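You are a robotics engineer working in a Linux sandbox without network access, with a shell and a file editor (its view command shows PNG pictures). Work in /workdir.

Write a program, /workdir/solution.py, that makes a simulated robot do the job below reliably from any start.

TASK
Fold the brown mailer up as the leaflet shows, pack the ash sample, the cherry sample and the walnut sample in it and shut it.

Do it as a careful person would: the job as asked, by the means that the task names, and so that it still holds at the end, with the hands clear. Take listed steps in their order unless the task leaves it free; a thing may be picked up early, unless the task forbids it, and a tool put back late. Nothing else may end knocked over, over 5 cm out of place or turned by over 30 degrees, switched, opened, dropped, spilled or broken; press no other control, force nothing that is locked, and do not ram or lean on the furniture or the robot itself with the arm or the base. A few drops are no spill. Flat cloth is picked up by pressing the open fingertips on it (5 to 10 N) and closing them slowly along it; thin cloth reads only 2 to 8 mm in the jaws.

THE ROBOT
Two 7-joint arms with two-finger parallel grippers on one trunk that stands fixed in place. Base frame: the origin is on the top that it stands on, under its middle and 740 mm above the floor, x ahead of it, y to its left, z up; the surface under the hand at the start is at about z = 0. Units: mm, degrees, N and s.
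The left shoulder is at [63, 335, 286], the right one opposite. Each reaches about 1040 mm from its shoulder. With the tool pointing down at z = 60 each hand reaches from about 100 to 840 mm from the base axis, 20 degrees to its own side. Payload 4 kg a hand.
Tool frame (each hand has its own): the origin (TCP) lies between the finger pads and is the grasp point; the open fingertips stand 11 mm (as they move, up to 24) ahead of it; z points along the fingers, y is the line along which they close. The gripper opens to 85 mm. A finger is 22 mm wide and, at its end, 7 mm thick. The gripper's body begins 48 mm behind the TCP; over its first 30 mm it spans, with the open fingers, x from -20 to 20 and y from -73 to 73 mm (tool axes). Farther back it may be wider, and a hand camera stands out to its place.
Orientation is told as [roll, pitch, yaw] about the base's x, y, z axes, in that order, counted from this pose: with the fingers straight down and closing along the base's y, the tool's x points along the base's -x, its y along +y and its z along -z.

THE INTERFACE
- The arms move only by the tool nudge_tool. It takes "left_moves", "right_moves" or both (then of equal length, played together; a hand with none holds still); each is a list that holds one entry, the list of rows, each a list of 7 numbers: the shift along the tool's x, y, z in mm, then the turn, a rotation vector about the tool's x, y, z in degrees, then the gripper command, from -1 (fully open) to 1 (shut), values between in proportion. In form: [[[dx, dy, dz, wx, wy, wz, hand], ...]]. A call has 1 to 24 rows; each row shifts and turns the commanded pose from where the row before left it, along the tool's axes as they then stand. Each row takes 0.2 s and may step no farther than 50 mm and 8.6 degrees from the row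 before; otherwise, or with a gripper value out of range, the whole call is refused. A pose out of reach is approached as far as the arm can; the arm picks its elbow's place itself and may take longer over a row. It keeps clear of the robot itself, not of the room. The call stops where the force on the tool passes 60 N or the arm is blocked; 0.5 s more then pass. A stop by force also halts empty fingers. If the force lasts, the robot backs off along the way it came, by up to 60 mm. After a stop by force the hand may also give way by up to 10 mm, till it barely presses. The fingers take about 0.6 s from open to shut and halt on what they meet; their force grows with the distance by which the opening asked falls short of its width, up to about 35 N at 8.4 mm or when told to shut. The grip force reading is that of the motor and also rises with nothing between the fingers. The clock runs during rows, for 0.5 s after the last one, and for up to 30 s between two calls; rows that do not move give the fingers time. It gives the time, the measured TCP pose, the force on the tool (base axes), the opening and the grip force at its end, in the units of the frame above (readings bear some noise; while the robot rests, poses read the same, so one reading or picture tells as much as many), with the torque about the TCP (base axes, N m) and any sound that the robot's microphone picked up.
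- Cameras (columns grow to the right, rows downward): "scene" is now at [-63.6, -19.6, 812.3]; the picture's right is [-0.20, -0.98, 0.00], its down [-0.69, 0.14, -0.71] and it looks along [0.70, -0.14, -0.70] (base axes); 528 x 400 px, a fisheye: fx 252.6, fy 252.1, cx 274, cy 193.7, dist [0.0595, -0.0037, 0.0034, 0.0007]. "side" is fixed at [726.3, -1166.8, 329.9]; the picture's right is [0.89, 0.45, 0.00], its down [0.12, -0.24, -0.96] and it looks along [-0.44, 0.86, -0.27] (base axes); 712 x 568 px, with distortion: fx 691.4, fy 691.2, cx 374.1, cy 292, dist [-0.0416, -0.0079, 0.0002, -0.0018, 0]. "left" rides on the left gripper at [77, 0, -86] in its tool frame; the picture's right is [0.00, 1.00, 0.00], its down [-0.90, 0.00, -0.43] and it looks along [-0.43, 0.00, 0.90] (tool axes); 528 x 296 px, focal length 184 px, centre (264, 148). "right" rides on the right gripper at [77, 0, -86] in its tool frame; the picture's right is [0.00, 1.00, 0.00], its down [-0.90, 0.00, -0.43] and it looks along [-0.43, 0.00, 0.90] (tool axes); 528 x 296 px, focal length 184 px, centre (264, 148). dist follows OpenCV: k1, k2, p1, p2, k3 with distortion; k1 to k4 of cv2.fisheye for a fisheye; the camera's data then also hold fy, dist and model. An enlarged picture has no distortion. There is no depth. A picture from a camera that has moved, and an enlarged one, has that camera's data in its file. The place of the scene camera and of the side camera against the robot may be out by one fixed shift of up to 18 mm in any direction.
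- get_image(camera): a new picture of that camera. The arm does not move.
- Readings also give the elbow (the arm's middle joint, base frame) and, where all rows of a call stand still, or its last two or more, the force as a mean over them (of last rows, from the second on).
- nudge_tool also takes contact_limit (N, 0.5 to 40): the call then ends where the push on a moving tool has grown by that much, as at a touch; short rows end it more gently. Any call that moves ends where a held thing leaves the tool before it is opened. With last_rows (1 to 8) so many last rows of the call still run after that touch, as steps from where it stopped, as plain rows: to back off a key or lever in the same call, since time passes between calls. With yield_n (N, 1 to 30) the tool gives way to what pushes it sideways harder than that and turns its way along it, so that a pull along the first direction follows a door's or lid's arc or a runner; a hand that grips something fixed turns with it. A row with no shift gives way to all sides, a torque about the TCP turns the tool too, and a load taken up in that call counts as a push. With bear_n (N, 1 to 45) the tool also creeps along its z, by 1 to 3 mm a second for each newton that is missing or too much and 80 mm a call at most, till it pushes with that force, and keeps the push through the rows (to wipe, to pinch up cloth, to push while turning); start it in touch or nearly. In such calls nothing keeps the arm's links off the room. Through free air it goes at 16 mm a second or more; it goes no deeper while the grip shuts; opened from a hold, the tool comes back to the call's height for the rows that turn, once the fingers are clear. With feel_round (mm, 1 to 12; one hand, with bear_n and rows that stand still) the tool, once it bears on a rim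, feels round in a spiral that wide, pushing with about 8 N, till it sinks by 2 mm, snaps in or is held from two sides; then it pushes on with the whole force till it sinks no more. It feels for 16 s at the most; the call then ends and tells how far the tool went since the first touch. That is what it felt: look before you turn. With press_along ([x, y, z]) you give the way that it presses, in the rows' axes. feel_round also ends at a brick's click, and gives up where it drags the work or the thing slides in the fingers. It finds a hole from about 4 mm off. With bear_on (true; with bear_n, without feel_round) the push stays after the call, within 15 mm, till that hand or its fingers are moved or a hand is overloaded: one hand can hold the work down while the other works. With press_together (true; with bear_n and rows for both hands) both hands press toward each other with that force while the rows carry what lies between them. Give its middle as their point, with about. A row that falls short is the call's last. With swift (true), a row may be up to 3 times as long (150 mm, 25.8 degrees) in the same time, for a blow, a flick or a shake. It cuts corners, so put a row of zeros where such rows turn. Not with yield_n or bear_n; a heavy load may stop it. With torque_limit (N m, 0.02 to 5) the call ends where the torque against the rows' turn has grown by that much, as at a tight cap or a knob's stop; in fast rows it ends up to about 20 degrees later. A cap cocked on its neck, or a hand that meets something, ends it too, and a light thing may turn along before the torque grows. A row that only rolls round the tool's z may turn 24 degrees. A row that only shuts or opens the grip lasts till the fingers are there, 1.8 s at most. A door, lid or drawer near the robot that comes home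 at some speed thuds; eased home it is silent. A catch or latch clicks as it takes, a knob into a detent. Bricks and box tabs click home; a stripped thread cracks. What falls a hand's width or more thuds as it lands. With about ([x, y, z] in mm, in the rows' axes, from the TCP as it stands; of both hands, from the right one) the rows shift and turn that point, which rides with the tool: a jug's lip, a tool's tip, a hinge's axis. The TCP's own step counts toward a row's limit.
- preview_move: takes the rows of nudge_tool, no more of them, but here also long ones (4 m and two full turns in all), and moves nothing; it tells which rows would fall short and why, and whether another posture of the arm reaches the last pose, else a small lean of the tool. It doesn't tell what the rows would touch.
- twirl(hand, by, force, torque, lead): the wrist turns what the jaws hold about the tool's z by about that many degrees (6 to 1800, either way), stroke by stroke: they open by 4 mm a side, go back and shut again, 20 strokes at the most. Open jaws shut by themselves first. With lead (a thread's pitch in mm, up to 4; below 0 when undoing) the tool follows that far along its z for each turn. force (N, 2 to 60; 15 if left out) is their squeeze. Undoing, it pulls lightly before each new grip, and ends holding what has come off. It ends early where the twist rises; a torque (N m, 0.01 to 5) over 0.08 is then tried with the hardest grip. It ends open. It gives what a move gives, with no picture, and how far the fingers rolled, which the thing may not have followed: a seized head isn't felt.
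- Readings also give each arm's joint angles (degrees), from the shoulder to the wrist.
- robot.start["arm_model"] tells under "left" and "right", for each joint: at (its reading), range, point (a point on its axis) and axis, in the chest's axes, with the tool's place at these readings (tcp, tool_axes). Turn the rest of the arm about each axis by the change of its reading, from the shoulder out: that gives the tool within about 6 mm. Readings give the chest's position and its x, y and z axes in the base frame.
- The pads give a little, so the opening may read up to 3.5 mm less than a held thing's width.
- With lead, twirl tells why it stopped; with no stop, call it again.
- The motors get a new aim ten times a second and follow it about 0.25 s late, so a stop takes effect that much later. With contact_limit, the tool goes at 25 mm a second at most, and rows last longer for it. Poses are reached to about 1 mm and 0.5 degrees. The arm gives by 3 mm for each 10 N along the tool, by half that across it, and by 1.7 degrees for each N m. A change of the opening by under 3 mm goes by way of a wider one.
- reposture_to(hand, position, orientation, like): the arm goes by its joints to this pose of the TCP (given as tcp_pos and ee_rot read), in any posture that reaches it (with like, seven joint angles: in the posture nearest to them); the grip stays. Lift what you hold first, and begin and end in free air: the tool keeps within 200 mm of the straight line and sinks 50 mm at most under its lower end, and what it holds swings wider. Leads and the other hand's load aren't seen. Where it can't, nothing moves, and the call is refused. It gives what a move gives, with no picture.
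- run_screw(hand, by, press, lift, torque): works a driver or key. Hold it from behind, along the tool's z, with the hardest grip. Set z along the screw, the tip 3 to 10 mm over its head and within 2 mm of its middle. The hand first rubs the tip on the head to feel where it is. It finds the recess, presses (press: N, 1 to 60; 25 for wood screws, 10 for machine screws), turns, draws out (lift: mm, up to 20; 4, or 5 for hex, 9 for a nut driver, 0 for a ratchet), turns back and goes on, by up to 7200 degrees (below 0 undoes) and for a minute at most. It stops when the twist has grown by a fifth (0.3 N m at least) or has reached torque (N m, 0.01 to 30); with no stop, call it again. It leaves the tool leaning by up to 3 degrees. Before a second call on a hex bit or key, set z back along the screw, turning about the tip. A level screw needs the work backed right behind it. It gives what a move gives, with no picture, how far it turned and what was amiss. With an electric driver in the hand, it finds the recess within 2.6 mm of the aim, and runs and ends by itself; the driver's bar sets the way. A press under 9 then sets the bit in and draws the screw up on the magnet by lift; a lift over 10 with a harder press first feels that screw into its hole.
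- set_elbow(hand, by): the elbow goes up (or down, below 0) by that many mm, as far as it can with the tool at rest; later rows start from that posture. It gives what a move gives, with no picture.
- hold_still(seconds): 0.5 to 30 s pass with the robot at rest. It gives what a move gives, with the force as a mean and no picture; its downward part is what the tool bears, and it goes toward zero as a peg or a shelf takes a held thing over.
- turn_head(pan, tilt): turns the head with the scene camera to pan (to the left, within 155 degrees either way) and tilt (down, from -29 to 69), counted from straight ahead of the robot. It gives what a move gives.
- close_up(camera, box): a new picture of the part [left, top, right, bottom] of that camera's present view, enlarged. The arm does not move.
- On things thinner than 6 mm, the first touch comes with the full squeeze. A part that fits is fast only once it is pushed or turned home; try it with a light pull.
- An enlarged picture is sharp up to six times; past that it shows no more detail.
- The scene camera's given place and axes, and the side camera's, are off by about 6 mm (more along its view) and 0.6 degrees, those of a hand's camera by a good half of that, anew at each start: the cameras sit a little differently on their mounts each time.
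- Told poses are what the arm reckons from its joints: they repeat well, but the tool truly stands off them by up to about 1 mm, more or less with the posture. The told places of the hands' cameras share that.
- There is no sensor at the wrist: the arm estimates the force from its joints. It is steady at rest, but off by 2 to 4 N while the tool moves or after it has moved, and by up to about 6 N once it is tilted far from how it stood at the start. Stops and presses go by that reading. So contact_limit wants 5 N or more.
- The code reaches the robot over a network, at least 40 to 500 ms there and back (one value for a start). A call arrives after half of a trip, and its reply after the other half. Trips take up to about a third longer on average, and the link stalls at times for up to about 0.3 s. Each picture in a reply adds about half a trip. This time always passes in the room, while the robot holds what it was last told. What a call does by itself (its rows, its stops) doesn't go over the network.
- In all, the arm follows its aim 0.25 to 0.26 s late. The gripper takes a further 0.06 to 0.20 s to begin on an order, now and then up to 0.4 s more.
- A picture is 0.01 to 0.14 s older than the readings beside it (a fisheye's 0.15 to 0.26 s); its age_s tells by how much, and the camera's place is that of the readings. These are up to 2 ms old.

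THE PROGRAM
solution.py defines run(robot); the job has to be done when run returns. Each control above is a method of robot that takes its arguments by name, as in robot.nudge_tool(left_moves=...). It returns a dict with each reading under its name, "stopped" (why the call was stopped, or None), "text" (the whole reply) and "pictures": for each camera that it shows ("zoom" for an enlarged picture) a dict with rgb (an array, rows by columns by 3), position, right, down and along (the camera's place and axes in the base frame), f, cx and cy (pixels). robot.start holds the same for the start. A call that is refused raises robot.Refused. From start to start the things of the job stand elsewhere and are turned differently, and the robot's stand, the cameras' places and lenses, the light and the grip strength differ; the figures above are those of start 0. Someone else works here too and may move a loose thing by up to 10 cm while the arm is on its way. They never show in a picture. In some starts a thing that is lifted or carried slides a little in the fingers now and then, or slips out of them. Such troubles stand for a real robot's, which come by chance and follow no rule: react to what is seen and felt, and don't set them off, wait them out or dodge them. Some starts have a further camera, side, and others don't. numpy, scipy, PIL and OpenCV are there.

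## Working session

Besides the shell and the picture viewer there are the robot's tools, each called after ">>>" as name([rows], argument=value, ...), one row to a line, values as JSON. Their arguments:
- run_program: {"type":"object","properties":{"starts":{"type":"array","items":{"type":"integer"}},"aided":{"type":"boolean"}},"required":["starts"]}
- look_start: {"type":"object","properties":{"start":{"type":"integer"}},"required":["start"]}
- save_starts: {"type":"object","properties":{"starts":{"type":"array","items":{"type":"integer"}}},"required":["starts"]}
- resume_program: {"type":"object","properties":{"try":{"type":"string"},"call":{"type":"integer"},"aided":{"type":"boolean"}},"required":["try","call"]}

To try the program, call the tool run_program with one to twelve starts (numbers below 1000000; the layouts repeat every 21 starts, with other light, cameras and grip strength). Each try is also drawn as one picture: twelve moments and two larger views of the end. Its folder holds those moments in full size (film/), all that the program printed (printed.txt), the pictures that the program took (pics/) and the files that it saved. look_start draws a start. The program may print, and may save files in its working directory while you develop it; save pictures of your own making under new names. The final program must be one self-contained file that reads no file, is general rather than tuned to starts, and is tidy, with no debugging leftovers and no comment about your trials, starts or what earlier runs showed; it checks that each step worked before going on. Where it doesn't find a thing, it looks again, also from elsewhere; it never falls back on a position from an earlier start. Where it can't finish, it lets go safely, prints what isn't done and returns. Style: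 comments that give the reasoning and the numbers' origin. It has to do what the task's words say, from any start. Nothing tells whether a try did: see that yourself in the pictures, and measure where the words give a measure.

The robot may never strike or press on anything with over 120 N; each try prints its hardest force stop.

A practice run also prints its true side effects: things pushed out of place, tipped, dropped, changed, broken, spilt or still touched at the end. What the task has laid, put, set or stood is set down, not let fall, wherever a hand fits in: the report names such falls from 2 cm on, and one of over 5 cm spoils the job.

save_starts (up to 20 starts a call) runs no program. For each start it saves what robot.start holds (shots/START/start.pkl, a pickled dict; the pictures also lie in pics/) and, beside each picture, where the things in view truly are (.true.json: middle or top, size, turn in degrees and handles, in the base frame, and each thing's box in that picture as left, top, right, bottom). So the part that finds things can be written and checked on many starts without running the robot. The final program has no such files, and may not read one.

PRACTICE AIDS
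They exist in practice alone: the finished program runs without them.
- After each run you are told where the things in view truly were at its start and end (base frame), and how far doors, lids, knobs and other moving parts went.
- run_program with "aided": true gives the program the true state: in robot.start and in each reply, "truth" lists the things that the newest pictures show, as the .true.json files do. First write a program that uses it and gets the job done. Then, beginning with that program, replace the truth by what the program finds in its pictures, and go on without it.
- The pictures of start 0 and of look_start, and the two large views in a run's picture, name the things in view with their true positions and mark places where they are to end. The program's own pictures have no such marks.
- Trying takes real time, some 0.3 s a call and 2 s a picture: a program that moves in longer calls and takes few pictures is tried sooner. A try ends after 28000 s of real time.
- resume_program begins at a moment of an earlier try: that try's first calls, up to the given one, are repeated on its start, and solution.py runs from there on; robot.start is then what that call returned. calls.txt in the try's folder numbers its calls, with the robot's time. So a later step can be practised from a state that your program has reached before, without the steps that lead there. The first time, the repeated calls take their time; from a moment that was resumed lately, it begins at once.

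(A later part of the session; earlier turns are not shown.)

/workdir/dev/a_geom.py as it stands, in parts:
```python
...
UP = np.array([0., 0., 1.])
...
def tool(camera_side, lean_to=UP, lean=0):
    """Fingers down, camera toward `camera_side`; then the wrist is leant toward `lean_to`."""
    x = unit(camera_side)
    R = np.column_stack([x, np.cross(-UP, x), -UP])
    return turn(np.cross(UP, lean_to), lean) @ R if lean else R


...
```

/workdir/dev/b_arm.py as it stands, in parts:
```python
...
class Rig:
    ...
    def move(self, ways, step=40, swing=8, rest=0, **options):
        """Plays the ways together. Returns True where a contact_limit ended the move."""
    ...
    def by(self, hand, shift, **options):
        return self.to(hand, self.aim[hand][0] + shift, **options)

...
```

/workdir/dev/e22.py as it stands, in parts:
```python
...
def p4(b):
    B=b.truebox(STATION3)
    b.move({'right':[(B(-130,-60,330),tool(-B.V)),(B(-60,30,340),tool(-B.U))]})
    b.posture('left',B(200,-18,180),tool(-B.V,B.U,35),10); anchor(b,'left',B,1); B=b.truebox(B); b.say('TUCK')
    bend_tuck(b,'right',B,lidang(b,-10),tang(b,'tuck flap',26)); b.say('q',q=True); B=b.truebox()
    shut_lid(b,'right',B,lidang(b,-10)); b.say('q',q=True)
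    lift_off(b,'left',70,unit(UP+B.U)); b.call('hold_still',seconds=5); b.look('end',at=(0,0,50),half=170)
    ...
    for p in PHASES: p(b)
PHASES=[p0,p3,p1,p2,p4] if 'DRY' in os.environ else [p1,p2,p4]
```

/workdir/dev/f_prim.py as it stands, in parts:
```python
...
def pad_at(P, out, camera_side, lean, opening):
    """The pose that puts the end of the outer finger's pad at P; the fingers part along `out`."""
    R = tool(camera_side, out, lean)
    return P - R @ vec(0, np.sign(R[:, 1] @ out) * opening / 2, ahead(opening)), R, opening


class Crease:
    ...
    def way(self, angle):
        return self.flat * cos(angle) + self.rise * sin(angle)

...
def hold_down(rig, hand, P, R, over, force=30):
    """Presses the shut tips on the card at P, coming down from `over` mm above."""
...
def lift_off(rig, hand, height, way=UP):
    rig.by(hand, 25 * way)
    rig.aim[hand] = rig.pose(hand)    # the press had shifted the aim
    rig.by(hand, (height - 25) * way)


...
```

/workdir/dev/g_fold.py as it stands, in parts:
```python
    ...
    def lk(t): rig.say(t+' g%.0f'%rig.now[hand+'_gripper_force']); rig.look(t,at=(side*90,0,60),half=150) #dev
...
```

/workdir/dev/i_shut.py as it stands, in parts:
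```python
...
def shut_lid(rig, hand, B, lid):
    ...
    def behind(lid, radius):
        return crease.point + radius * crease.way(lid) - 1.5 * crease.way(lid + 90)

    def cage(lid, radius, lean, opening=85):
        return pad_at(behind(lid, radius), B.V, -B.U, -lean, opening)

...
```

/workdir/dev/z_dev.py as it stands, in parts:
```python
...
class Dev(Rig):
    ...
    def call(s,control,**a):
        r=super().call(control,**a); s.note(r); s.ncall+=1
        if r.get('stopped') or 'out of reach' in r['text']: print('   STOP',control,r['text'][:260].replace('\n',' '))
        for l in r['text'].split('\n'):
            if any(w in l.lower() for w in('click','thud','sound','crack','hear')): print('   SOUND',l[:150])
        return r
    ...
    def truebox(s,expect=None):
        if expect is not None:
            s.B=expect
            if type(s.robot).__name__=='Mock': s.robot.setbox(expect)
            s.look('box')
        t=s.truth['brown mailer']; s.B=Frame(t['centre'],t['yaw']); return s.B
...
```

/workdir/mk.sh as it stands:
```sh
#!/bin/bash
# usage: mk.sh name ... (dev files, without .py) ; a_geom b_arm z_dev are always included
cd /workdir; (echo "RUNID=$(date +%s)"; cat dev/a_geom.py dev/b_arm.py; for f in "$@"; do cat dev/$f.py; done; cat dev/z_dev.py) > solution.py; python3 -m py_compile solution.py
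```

View /workdir/pics/sheet.png

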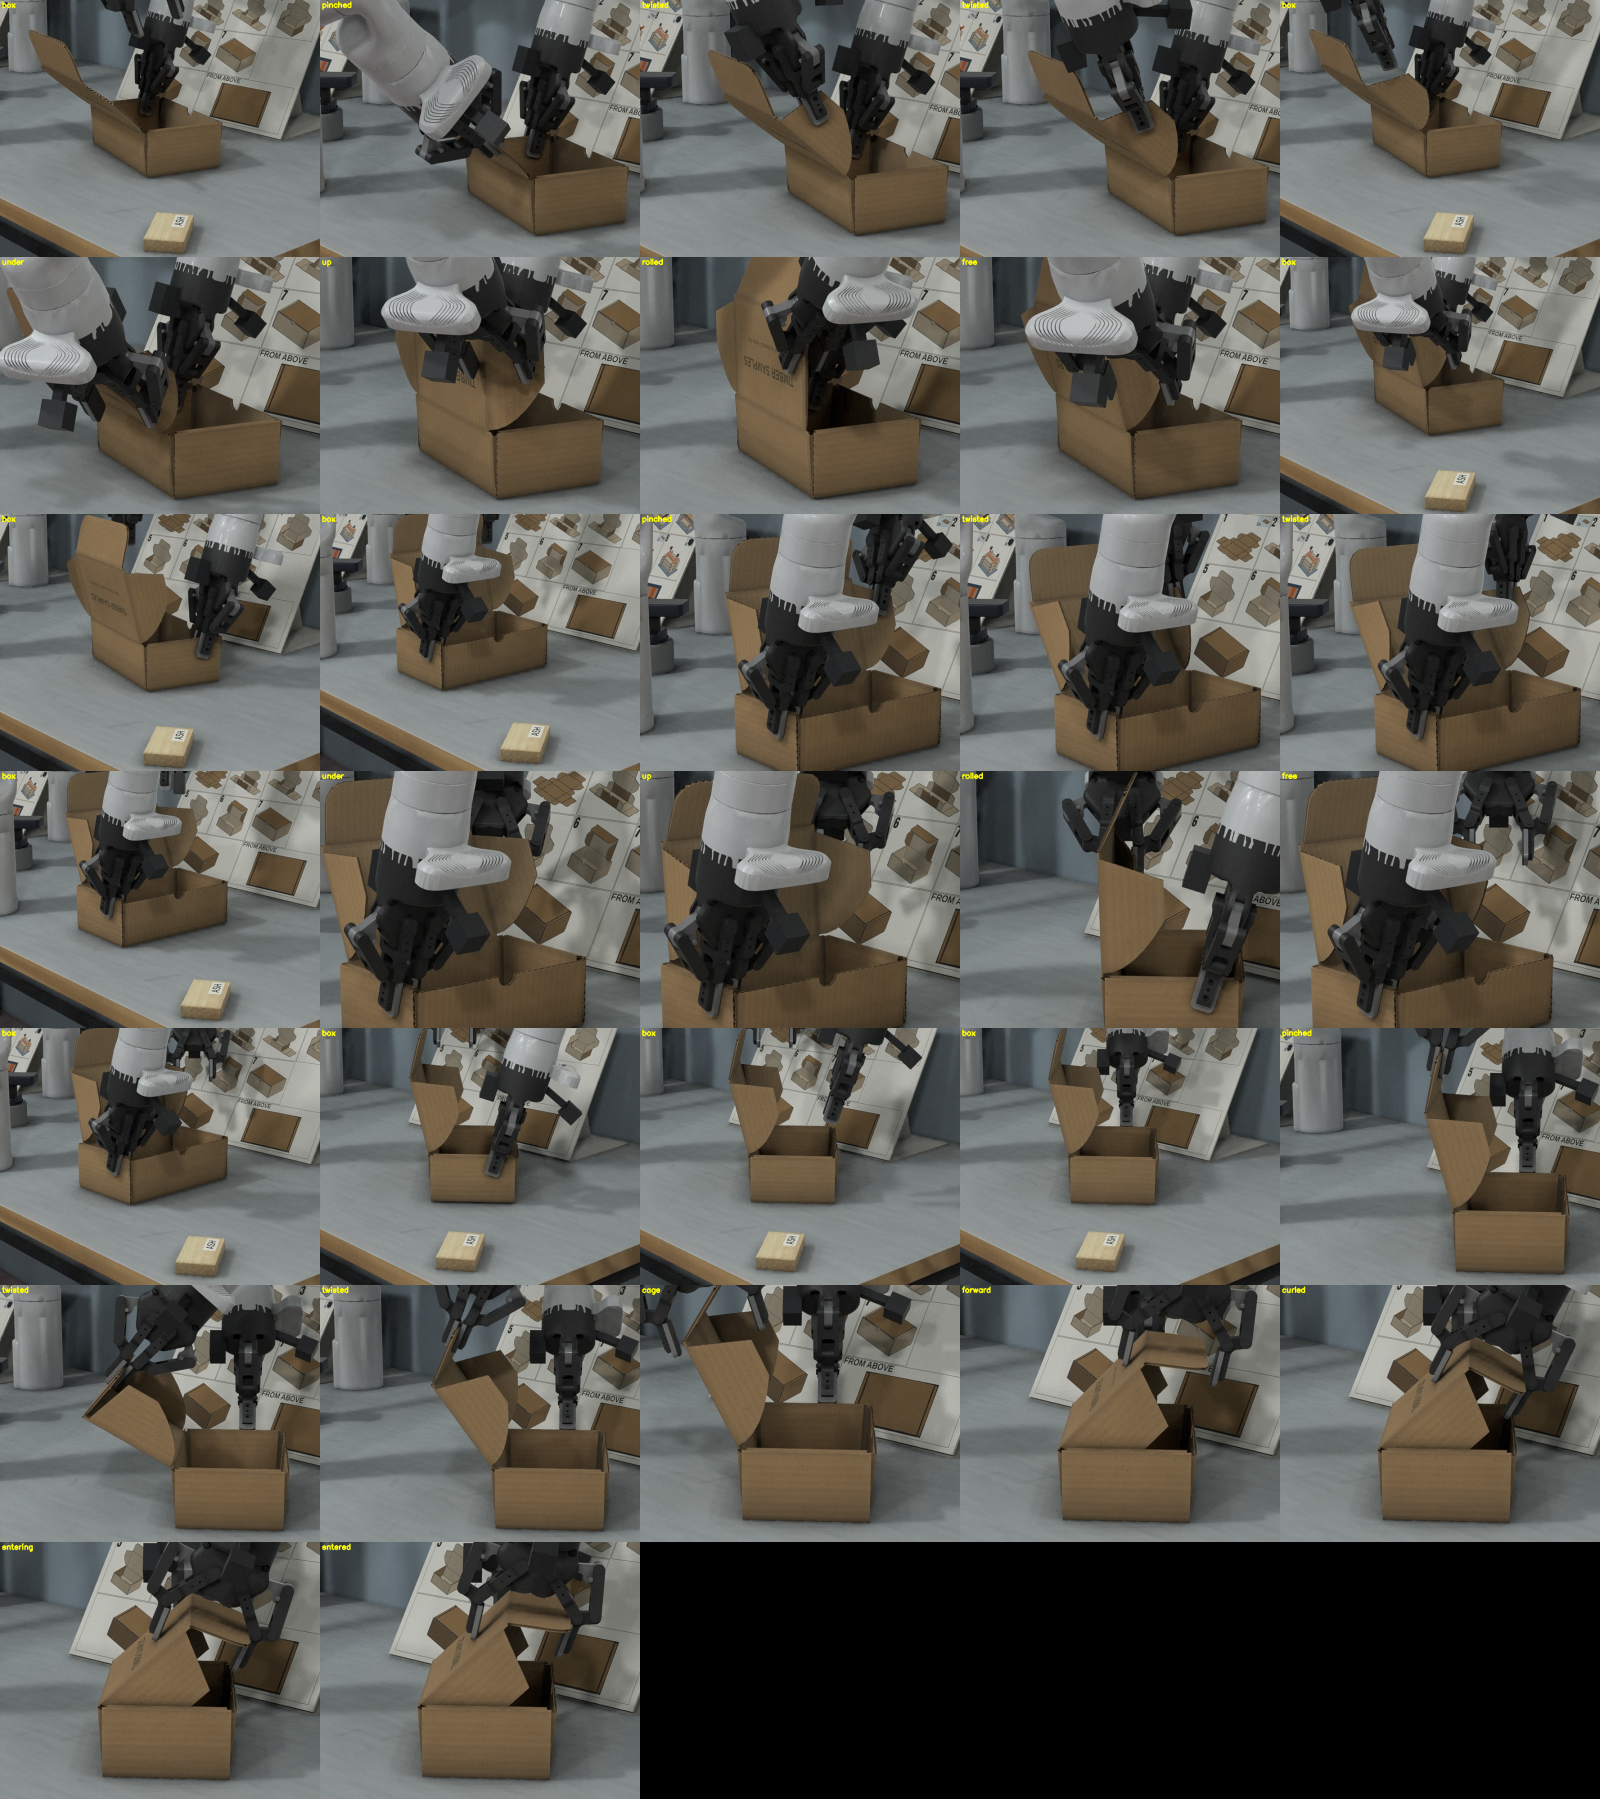

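```bash
cd /workdir && python3 - <<'EOF'
s=open('dev/i_shut.py').read()
a=s.index('    def cage(lid, radius, lean')
s=s[:a]+'''    def on_tuck(lid, tuck):
        return crease.point + 119.6 * crease.way(lid) + 44 * crease.way(lid + tuck) - 1.5 * crease.way(lid + tuck + 90)

    def push(lid, tuck, opening=85):
        return pad_at(on_tuck(lid, tuck), -B.V, -B.U, 0, opening)

    def span(lid, front):
        across = behind(lid, 62) - front
        return pad_at(front, -B.V, -B.U, np.degrees(np.arctan2(across[2], across @ B.V)), np.linalg.norm(across))

    first = push(lid - 14, 53)
    rig.move({hand: [(first[0] + 45 * UP, rig.aim[hand][1], 85), (first[0] + 45 * UP, *first[1:]), first]})
    lk('behind') #dev
    rig.move({hand: [push(a, np.interp(a, (60, 120), (53, 64))) for a in np.linspace(lid - 14, 120, 8)[1:]]}, step=22)
    lk('forward') #dev
    rig.move({hand: [push(129, 76), push(136, 90, 80), span(142, on_tuck(142, 102))]}, step=7, swing=3)
    lk('curled') #dev
    rig.move({hand: [span(149, on_tuck(149, 104))]}, step=4, swing=3)
    lk('entering') #dev
    rig.move({hand: [span(157, on_tuck(157, 100))]}, step=4, swing=3)
    lk('entered') #dev
    rig.move({hand: [span(a, B(-15, -58, 77)) for a in (164, 170)]}, step=4, swing=3)
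    lk('in') #dev
    rig.move({hand: [pad_at(behind(a, 62), B.V, -B.U, lean, 85) for a, lean in ((170, -4), (182, 2))]}, step=4, swing=3)
    lk('pressed') #dev
    rig.call("hold_still", seconds=9)
    rig.by(hand, 40 * UP, step=10)
    lk('shut') #dev
    hold_down(rig, hand, B(-15, -42, 72), tool(-B.U), 30, 12)
    lk('pressed2') #dev
    rig.call("hold_still", seconds=9)
    lift_off(rig, hand, 80)
    lk('shut2') #dev
'''
s=s.replace("    rig.move({hand: [(first[0] + 45 * UP, rig.aim[hand][1], 85), (first[0] + 45 * UP, *first[1:]), first]})","    rig.move({hand: [(rig.aim[hand][0] + 20 * UP, *first[1:]), (first[0] + 80 * UP, *first[1:]), first]})")
open('dev/i_shut.py','w').write(s)
s=open('dev/e22.py').read()
s=s.replace("else [p1,p2,p4]","else [p5]")
s=s.replace("    shut_lid(b,'right',B,","def p5(b):\n    B=b.truebox(STATION3)\n    shut_lid(b,'right',B,").replace("[p0,p3,p1,p2,p4]","[p0,p3,p1,p2,p4,p5]")
open('dev/e22.py','w').write(s)
EOF
./mk.sh c_blank h_model d_steer f_prim g_fold i_shut e22; timeout 200 python3 dry.py 17 1; sed -n '314,324p' runs/046_start17/calls.txt
```

```text
ok
calls 164 clock 226 elbow s max 289
314 615.5 s nudge_tool
315 615.6 s close_up
316 618.8 s nudge_tool
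317 619.0 s close_up
318 620.6 s nudge_tool
319 621.8 s nudge_tool
320 624.0 s nudge_tool
321 624.1 s close_up
322 627.9 s nudge_tool
323 628.1 s close_up
324 630.4 s nudge_tool
```

View /workdir/runs/046_start17/film.png

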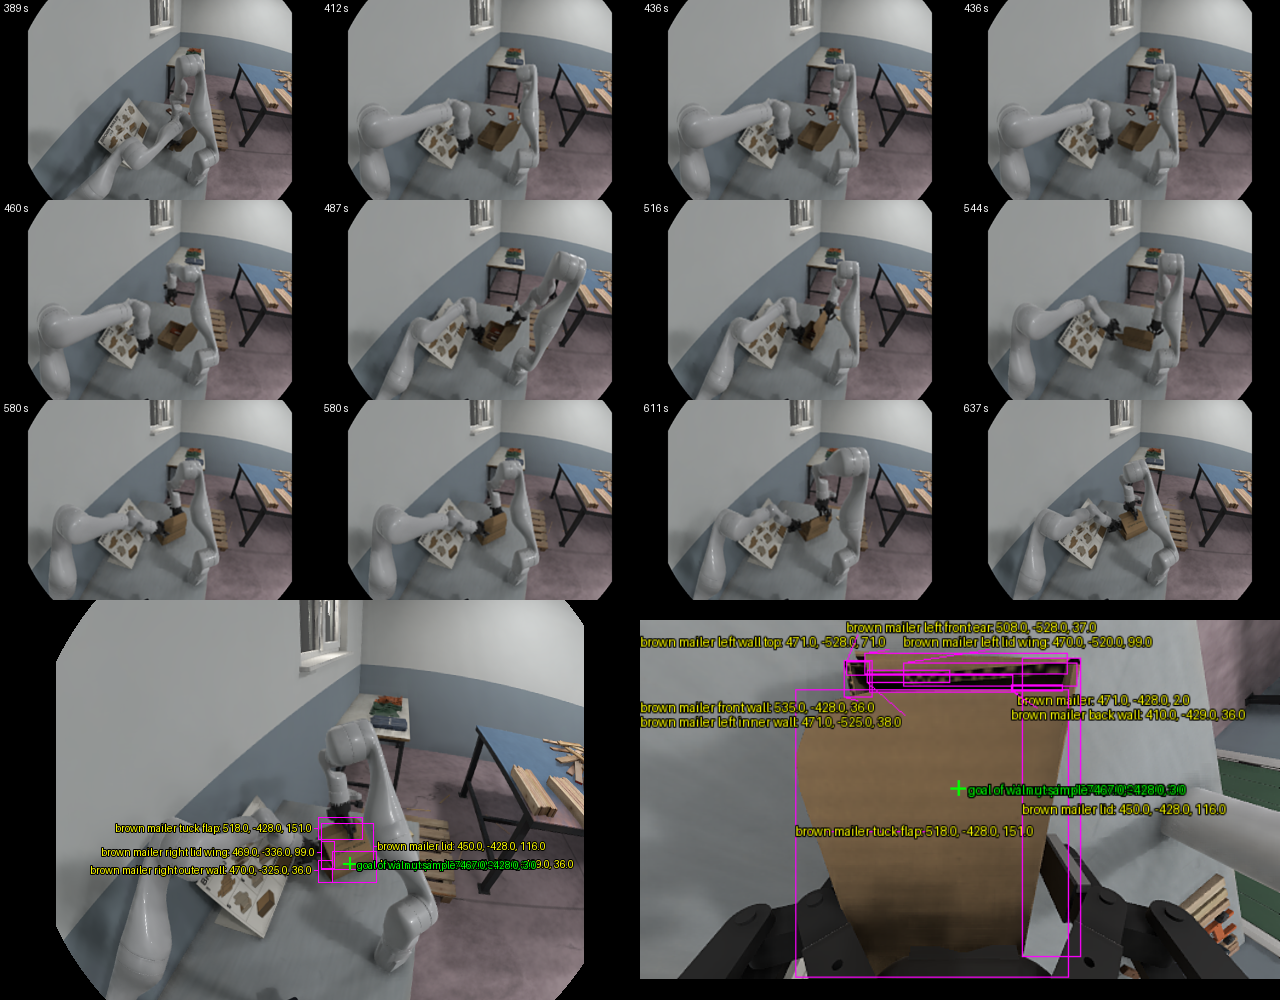

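```bash
cd /workdir && ls && cat mk.sh && wc -l *.py dev/*.py && cat dev/i_shut.py 2>/dev/null || cat i_shut.py
```

```text
__pycache__
dev
dry.py
mk.sh
pics
pr.sh
pr2.sh
runs
sh.py
shots
show_truth.py
solution.py
start0
#!/bin/bash
# usage: mk.sh name ... (dev files, without .py) ; a_geom b_arm z_dev are always included
cd /workdir; (echo "RUNID=$(date +%s)"; cat dev/a_geom.py dev/b_arm.py; for f in "$@"; do cat dev/$f.py; done; cat dev/z_dev.py) > solution.py; python3 -m py_compile solution.py
    88 dry.py
    13 sh.py
    10 show_truth.py
   997 solution.py
    82 dev/a_geom.py
   148 dev/b_arm.py
    26 dev/c_blank.py
    97 dev/coll.py
   131 dev/d_steer.py
    36 dev/e1.py
    14 dev/e10.py
    12 dev/e11.py
    25 dev/e12.py
    14 dev/e13.py
    21 dev/e14.py
    21 dev/e15.py
    67 dev/e16.py
    17 dev/e17.py
     9 dev/e18.py
    10 dev/e19.py
    29 dev/e2.py
    26 dev/e20.py
    22 dev/e21.py
    47 dev/e22.py
    19 dev/e3.py
    20 dev/e4.py
    24 dev/e5.py
    13 dev/e6.py
    16 dev/e7.py
    10 dev/e8.py
    18 dev/e9.py
   100 dev/f_prim.py
   163 dev/g_fold.py
    39 dev/h_model.py
   189 dev/i_shut.py
    33 dev/kin0.py
   120 dev/lib0.py
    24 dev/ov.py
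    27 dev/p1.py
    43 dev/p2.py
    13 dev/p3.py
    18 dev/p4.py
    51 dev/p5.py
    64 dev/p6.py
     4 dev/pre.py
    57 dev/prim0.py
    41 dev/util.py
    71 dev/z_dev.py
  3139 total


# ---------------------------------------------------------------- packing and shutting

def gripping(P, camera_side, opening=48):
    """The upright pose that has the fingertips at P while they stand at that opening."""
    return P + ahead(opening) * UP, tool(camera_side)


def pack(rig, sample, B, u, depth):
    hand = "right"
    side = max((sample.U, -sample.U), key=lambda d: d @ toward(-15))
    p, R = gripping(sample(0, 0, 16 - depth), side)
    rig.move({hand: [(p + 130 * UP, R, 78), (p + 20 * UP, R)]})
    rig.to(hand, p, step=10)
    rig.grip(hand, 0)
    rig.say('gripped', [hand]) #dev
    rig.by(hand, 115 * UP, step=25)
    p, R = gripping(B(np.sign(u) * 28, 6, 19 - depth), -B.V)
    rig.move({hand: [(p + 105 * UP, R), (p + 15 * UP, R)]}, step=30)
    rig.to(hand, p, step=4)
    rig.say('down', [hand]) #dev
    rig.to(hand, p, opening=53, rest=3)
    if u:
        def tips(at, z):
            return tips_at(B(np.sign(u) * at, 6, z), R)
        rig.move({hand: [(p + 24 * UP, R), tips(-7, 32), tips(-7, 32), tips(-7, 12.5)]}, step=12)
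        rig.move({hand: [tips(abs(u) - 24 - 6.7, 12.5), tips(20, 14)]}, step=6)
    rig.by(hand, 110 * UP)
    rig.look('packed', at=(0, 0, 30), half=170, cam='scene') #dev


def anchor(rig, hand, B, side):
    """Holds the box by pressing on the outer corner of a side wall's ridge, clear of the lid."""
    out = side * B.U
    R = tool(-B.V, out, 35)
    p = B(side * 104, -18, 72) - TIP * R[:, 2]
    rig.move({hand: [(p + 50 * out + 60 * UP, R, 0), (p - 12 * R[:, 2], R)]})
    rig.to(hand, p, step=4)
    rig.call("nudge_tool", **{hand + "_moves": [[[0, 0, 0, 0, 0, 0, 1]] * 4]},
             bear_n=25, bear_on=True, press_along=(R.T @ -unit(UP + out / 5)).tolist())
    rig.say('anchor', [hand]) #dev


def by_the_wall(B, side, opening):
    """The pose that pinches a side wall near the front, leant away from the lid."""
    R = tool(-B.V, -B.V, 17)
    return B(side * 99.4, -28, 44) - ahead(16) * R[:, 2], R, opening


def take_wall(rig, hand, B, side):
    p, R, w = by_the_wall(B, side, 40)
    rig.move({hand: [(p - 70 * R[:, 2], R, w), (p, R)]}, step=25)
    rig.grip(hand, 0)
    rig.say('wall', [hand]) #dev


def leave_wall(rig, hand):
    rig.grip(hand, 34)
    rig.by(hand, -85 * rig.aim[hand][1][:, 2])


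def lid_crease(B):
    return Crease(B(0, 67.5, 70.5), B.V)


def twist(rig, hand, at, path):
    """Pinches a flap and turns it through the path; `at` gives the pose for (depth, *a path's entry)."""
    rig.move({hand: [(*at(-45, *path[0]), 60), at(-10, *path[0]), at(30, *path[0])]}, step=30)
    rig.grip(hand, 0)
    rig.say('pinched', [hand]); rig.look('pinched', at=(0, 100, 130), half=200) #dev
    for a, b in zip(path, path[1:]):
        rig.move({hand: [at(30, *angles) for angles in np.linspace(a, b, 8)[1:]]}, step=20, rest=4)
        rig.say('twisted', [hand]); rig.look('twisted', at=(0, 100, 130), half=200) #dev
    rig.grip(hand, 45)
    rig.move({hand: [at(-25, *path[-1])]})


def start_wing(rig, hand, B, side, lid):
    crease = lid_crease(B)
    rig.expect([('wing', side)]) #dev

    def at(depth, lid, bend):
        up, wing = crease.way(lid), side * B.U * cos(bend) + crease.way(lid + 90) * sin(bend)
        x, z = wing * cos(24) - up * sin(24), -up * cos(24) - wing * sin(24)
        return crease.point + side * 91.3 * B.U + 98 * up + 44 * wing + (depth - TIP) * z, np.column_stack([x, np.cross(z, x), z])

    twist(rig, hand, at, [(lid, 0), (min(lid, 56), 100), (min(lid, 56), 62)])


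def wing(rig, hand, B, side, lid, share):
    holder = HANDS[hand == "left"]
    grip, axes = B.local(rig.aim[holder][0]), B.M.T @ rig.aim[holder][1]
    lk = lambda t: (rig.say(t), rig.look(t, at=(side * 60, 70, 130), half=170)) #dev
    rig.expect([('wing', side)]) #dev

    def frame(slant):
        yaw = B.yaw + side * share * (slant - 40)
        return Frame(B(side * 91.3, 67.5) - turn(UP, yaw) @ vec(side * 91.3, 67.5, 0), yaw)

    def at(lid, bend, slant):
        F = frame(slant)
        out, crease = side * F.U, lid_crease(F)
        across = out * cos(slant) - F.V * sin(slant)
        way = out * sin(slant) + F.V * cos(slant)
        R = tool(way, way, 42)
        aside, forward = 45 * vec(cos(bend), sin(bend)) + 1.5 * vec(sin(bend), -cos(bend))
        opening = (forward + 1.5) / sin(slant)
        behind = crease.point + 70 * crease.way(lid) - 1.5 * crease.way(lid + 90) + (91.3 + aside - opening * cos(slant)) * out
        return behind + opening / 2 * across - R @ vec(-10, 0, ahead(opening)), R, opening

    def play(steps, **options):
        ways = {hand: [at(*step) for step in steps]}
        if share:
            ways[holder] = [(frame(step[2]).out(grip), frame(step[2]).M @ axes) for step in steps]
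        rig.move(ways, **options)
        rig.expect(box=frame(steps[-1][2])) #dev

    first, out = at(lid - 14, 48, 40), side * B.U
    rig.move({hand: [(first[0] + 85 * out + 90 * UP, *first[1:]), (first[0] + 70 * out, *first[1:]), first]})
    lk('under') #dev
    rig.expect([('wing', side), 'lid', 'tuck']) #dev
    play([(a, 48, 40) for a in np.linspace(lid - 14, 90, 6)[1:]], step=16)
    lk('up') #dev
    rig.expect([('wing', side), 'lid'], angles={'lid': 5}) #dev
    roll = [(90, bend, slant) for bend, slant in ((65, 45), (78, 50), (90, 55), (105, 62), (120, 70), (137, 79), (153, 88))]
    play(roll, step=10, swing=4)
    lk('rolled') #dev
    rig.call("hold_still", seconds=9)
    play(roll[-2:1:-1] + [(90, 72, 47), (70, 65, 45), (50, 55, 45)], step=14, swing=5)
    rig.expect(angles={'lid': -10, ('wing', side): 90}) #dev
    rig.by(hand, 90 * side * frame(45).U + 20 * UP)
    lk('free') #dev
    return frame(45)


def bend_tuck(rig, hand, B, lid, tuck):
    crease = lid_crease(B)
    rig.expect(['tuck', 'lid', ('wing', 1), ('wing', -1)]) #dev

    def at(depth, lid, tuck):
        return (crease.point - 15 * B.U + 119.6 * crease.way(lid) + (61 - depth + TIP) * crease.way(lid + tuck),
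                tool(-B.U, -B.V, lid + tuck - 90))

    twist(rig, hand, at, [(lid, tuck), (30, 102), (55, 58)])
    rig.expect(angles={'tuck': 56}) #dev


def shut_lid(rig, hand, B, lid):
    crease = Crease(lid_crease(B).point - 15 * B.U, B.V)
    lk = lambda t: (rig.say(t, [hand]), rig.look(t, at=(0, 20, 100), half=170)) #dev
    rig.expect(['tuck', 'lid', ('wing', 1), ('wing', -1)]) #dev

    def behind(lid, radius):
        return crease.point + radius * crease.way(lid) - 1.5 * crease.way(lid + 90)

    def on_tuck(lid, tuck):
        return crease.point + 119.6 * crease.way(lid) + 44 * crease.way(lid + tuck) - 1.5 * crease.way(lid + tuck + 90)

    def push(lid, tuck, opening=85):
        return pad_at(on_tuck(lid, tuck), -B.V, -B.U, 0, opening)

    def span(lid, front):
        across = behind(lid, 62) - front
        return pad_at(front, -B.V, -B.U, np.degrees(np.arctan2(across[2], across @ B.V)), np.linalg.norm(across))

    first = push(lid - 14, 53)
    rig.move({hand: [(rig.aim[hand][0] + 20 * UP, *first[1:]), (first[0] + 80 * UP, *first[1:]), first]})
    lk('behind') #dev
    rig.move({hand: [push(a, np.interp(a, (60, 120), (53, 64))) for a in np.linspace(lid - 14, 120, 8)[1:]]}, step=22)
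    lk('forward') #dev
    rig.move({hand: [push(129, 76), push(136, 90, 80), span(142, on_tuck(142, 102))]}, step=7, swing=3)
    lk('curled') #dev
    rig.move({hand: [span(149, on_tuck(149, 104))]}, step=4, swing=3)
    lk('entering') #dev
    rig.move({hand: [span(157, on_tuck(157, 100))]}, step=4, swing=3)
    lk('entered') #dev
    rig.move({hand: [span(a, B(-15, -58, 77)) for a in (164, 170)]}, step=4, swing=3)
    lk('in') #dev
    rig.move({hand: [pad_at(behind(a, 62), B.V, -B.U, lean, 85) for a, lean in ((170, -4), (182, 2))]}, step=4, swing=3)
    lk('pressed') #dev
    rig.call("hold_still", seconds=9)
    rig.by(hand, 40 * UP, step=10)
    lk('shut') #dev
    hold_down(rig, hand, B(-15, -42, 72), tool(-B.U), 30, 12)
    lk('pressed2') #dev
    rig.call("hold_still", seconds=9)
    lift_off(rig, hand, 80)
    lk('shut2') #dev
```

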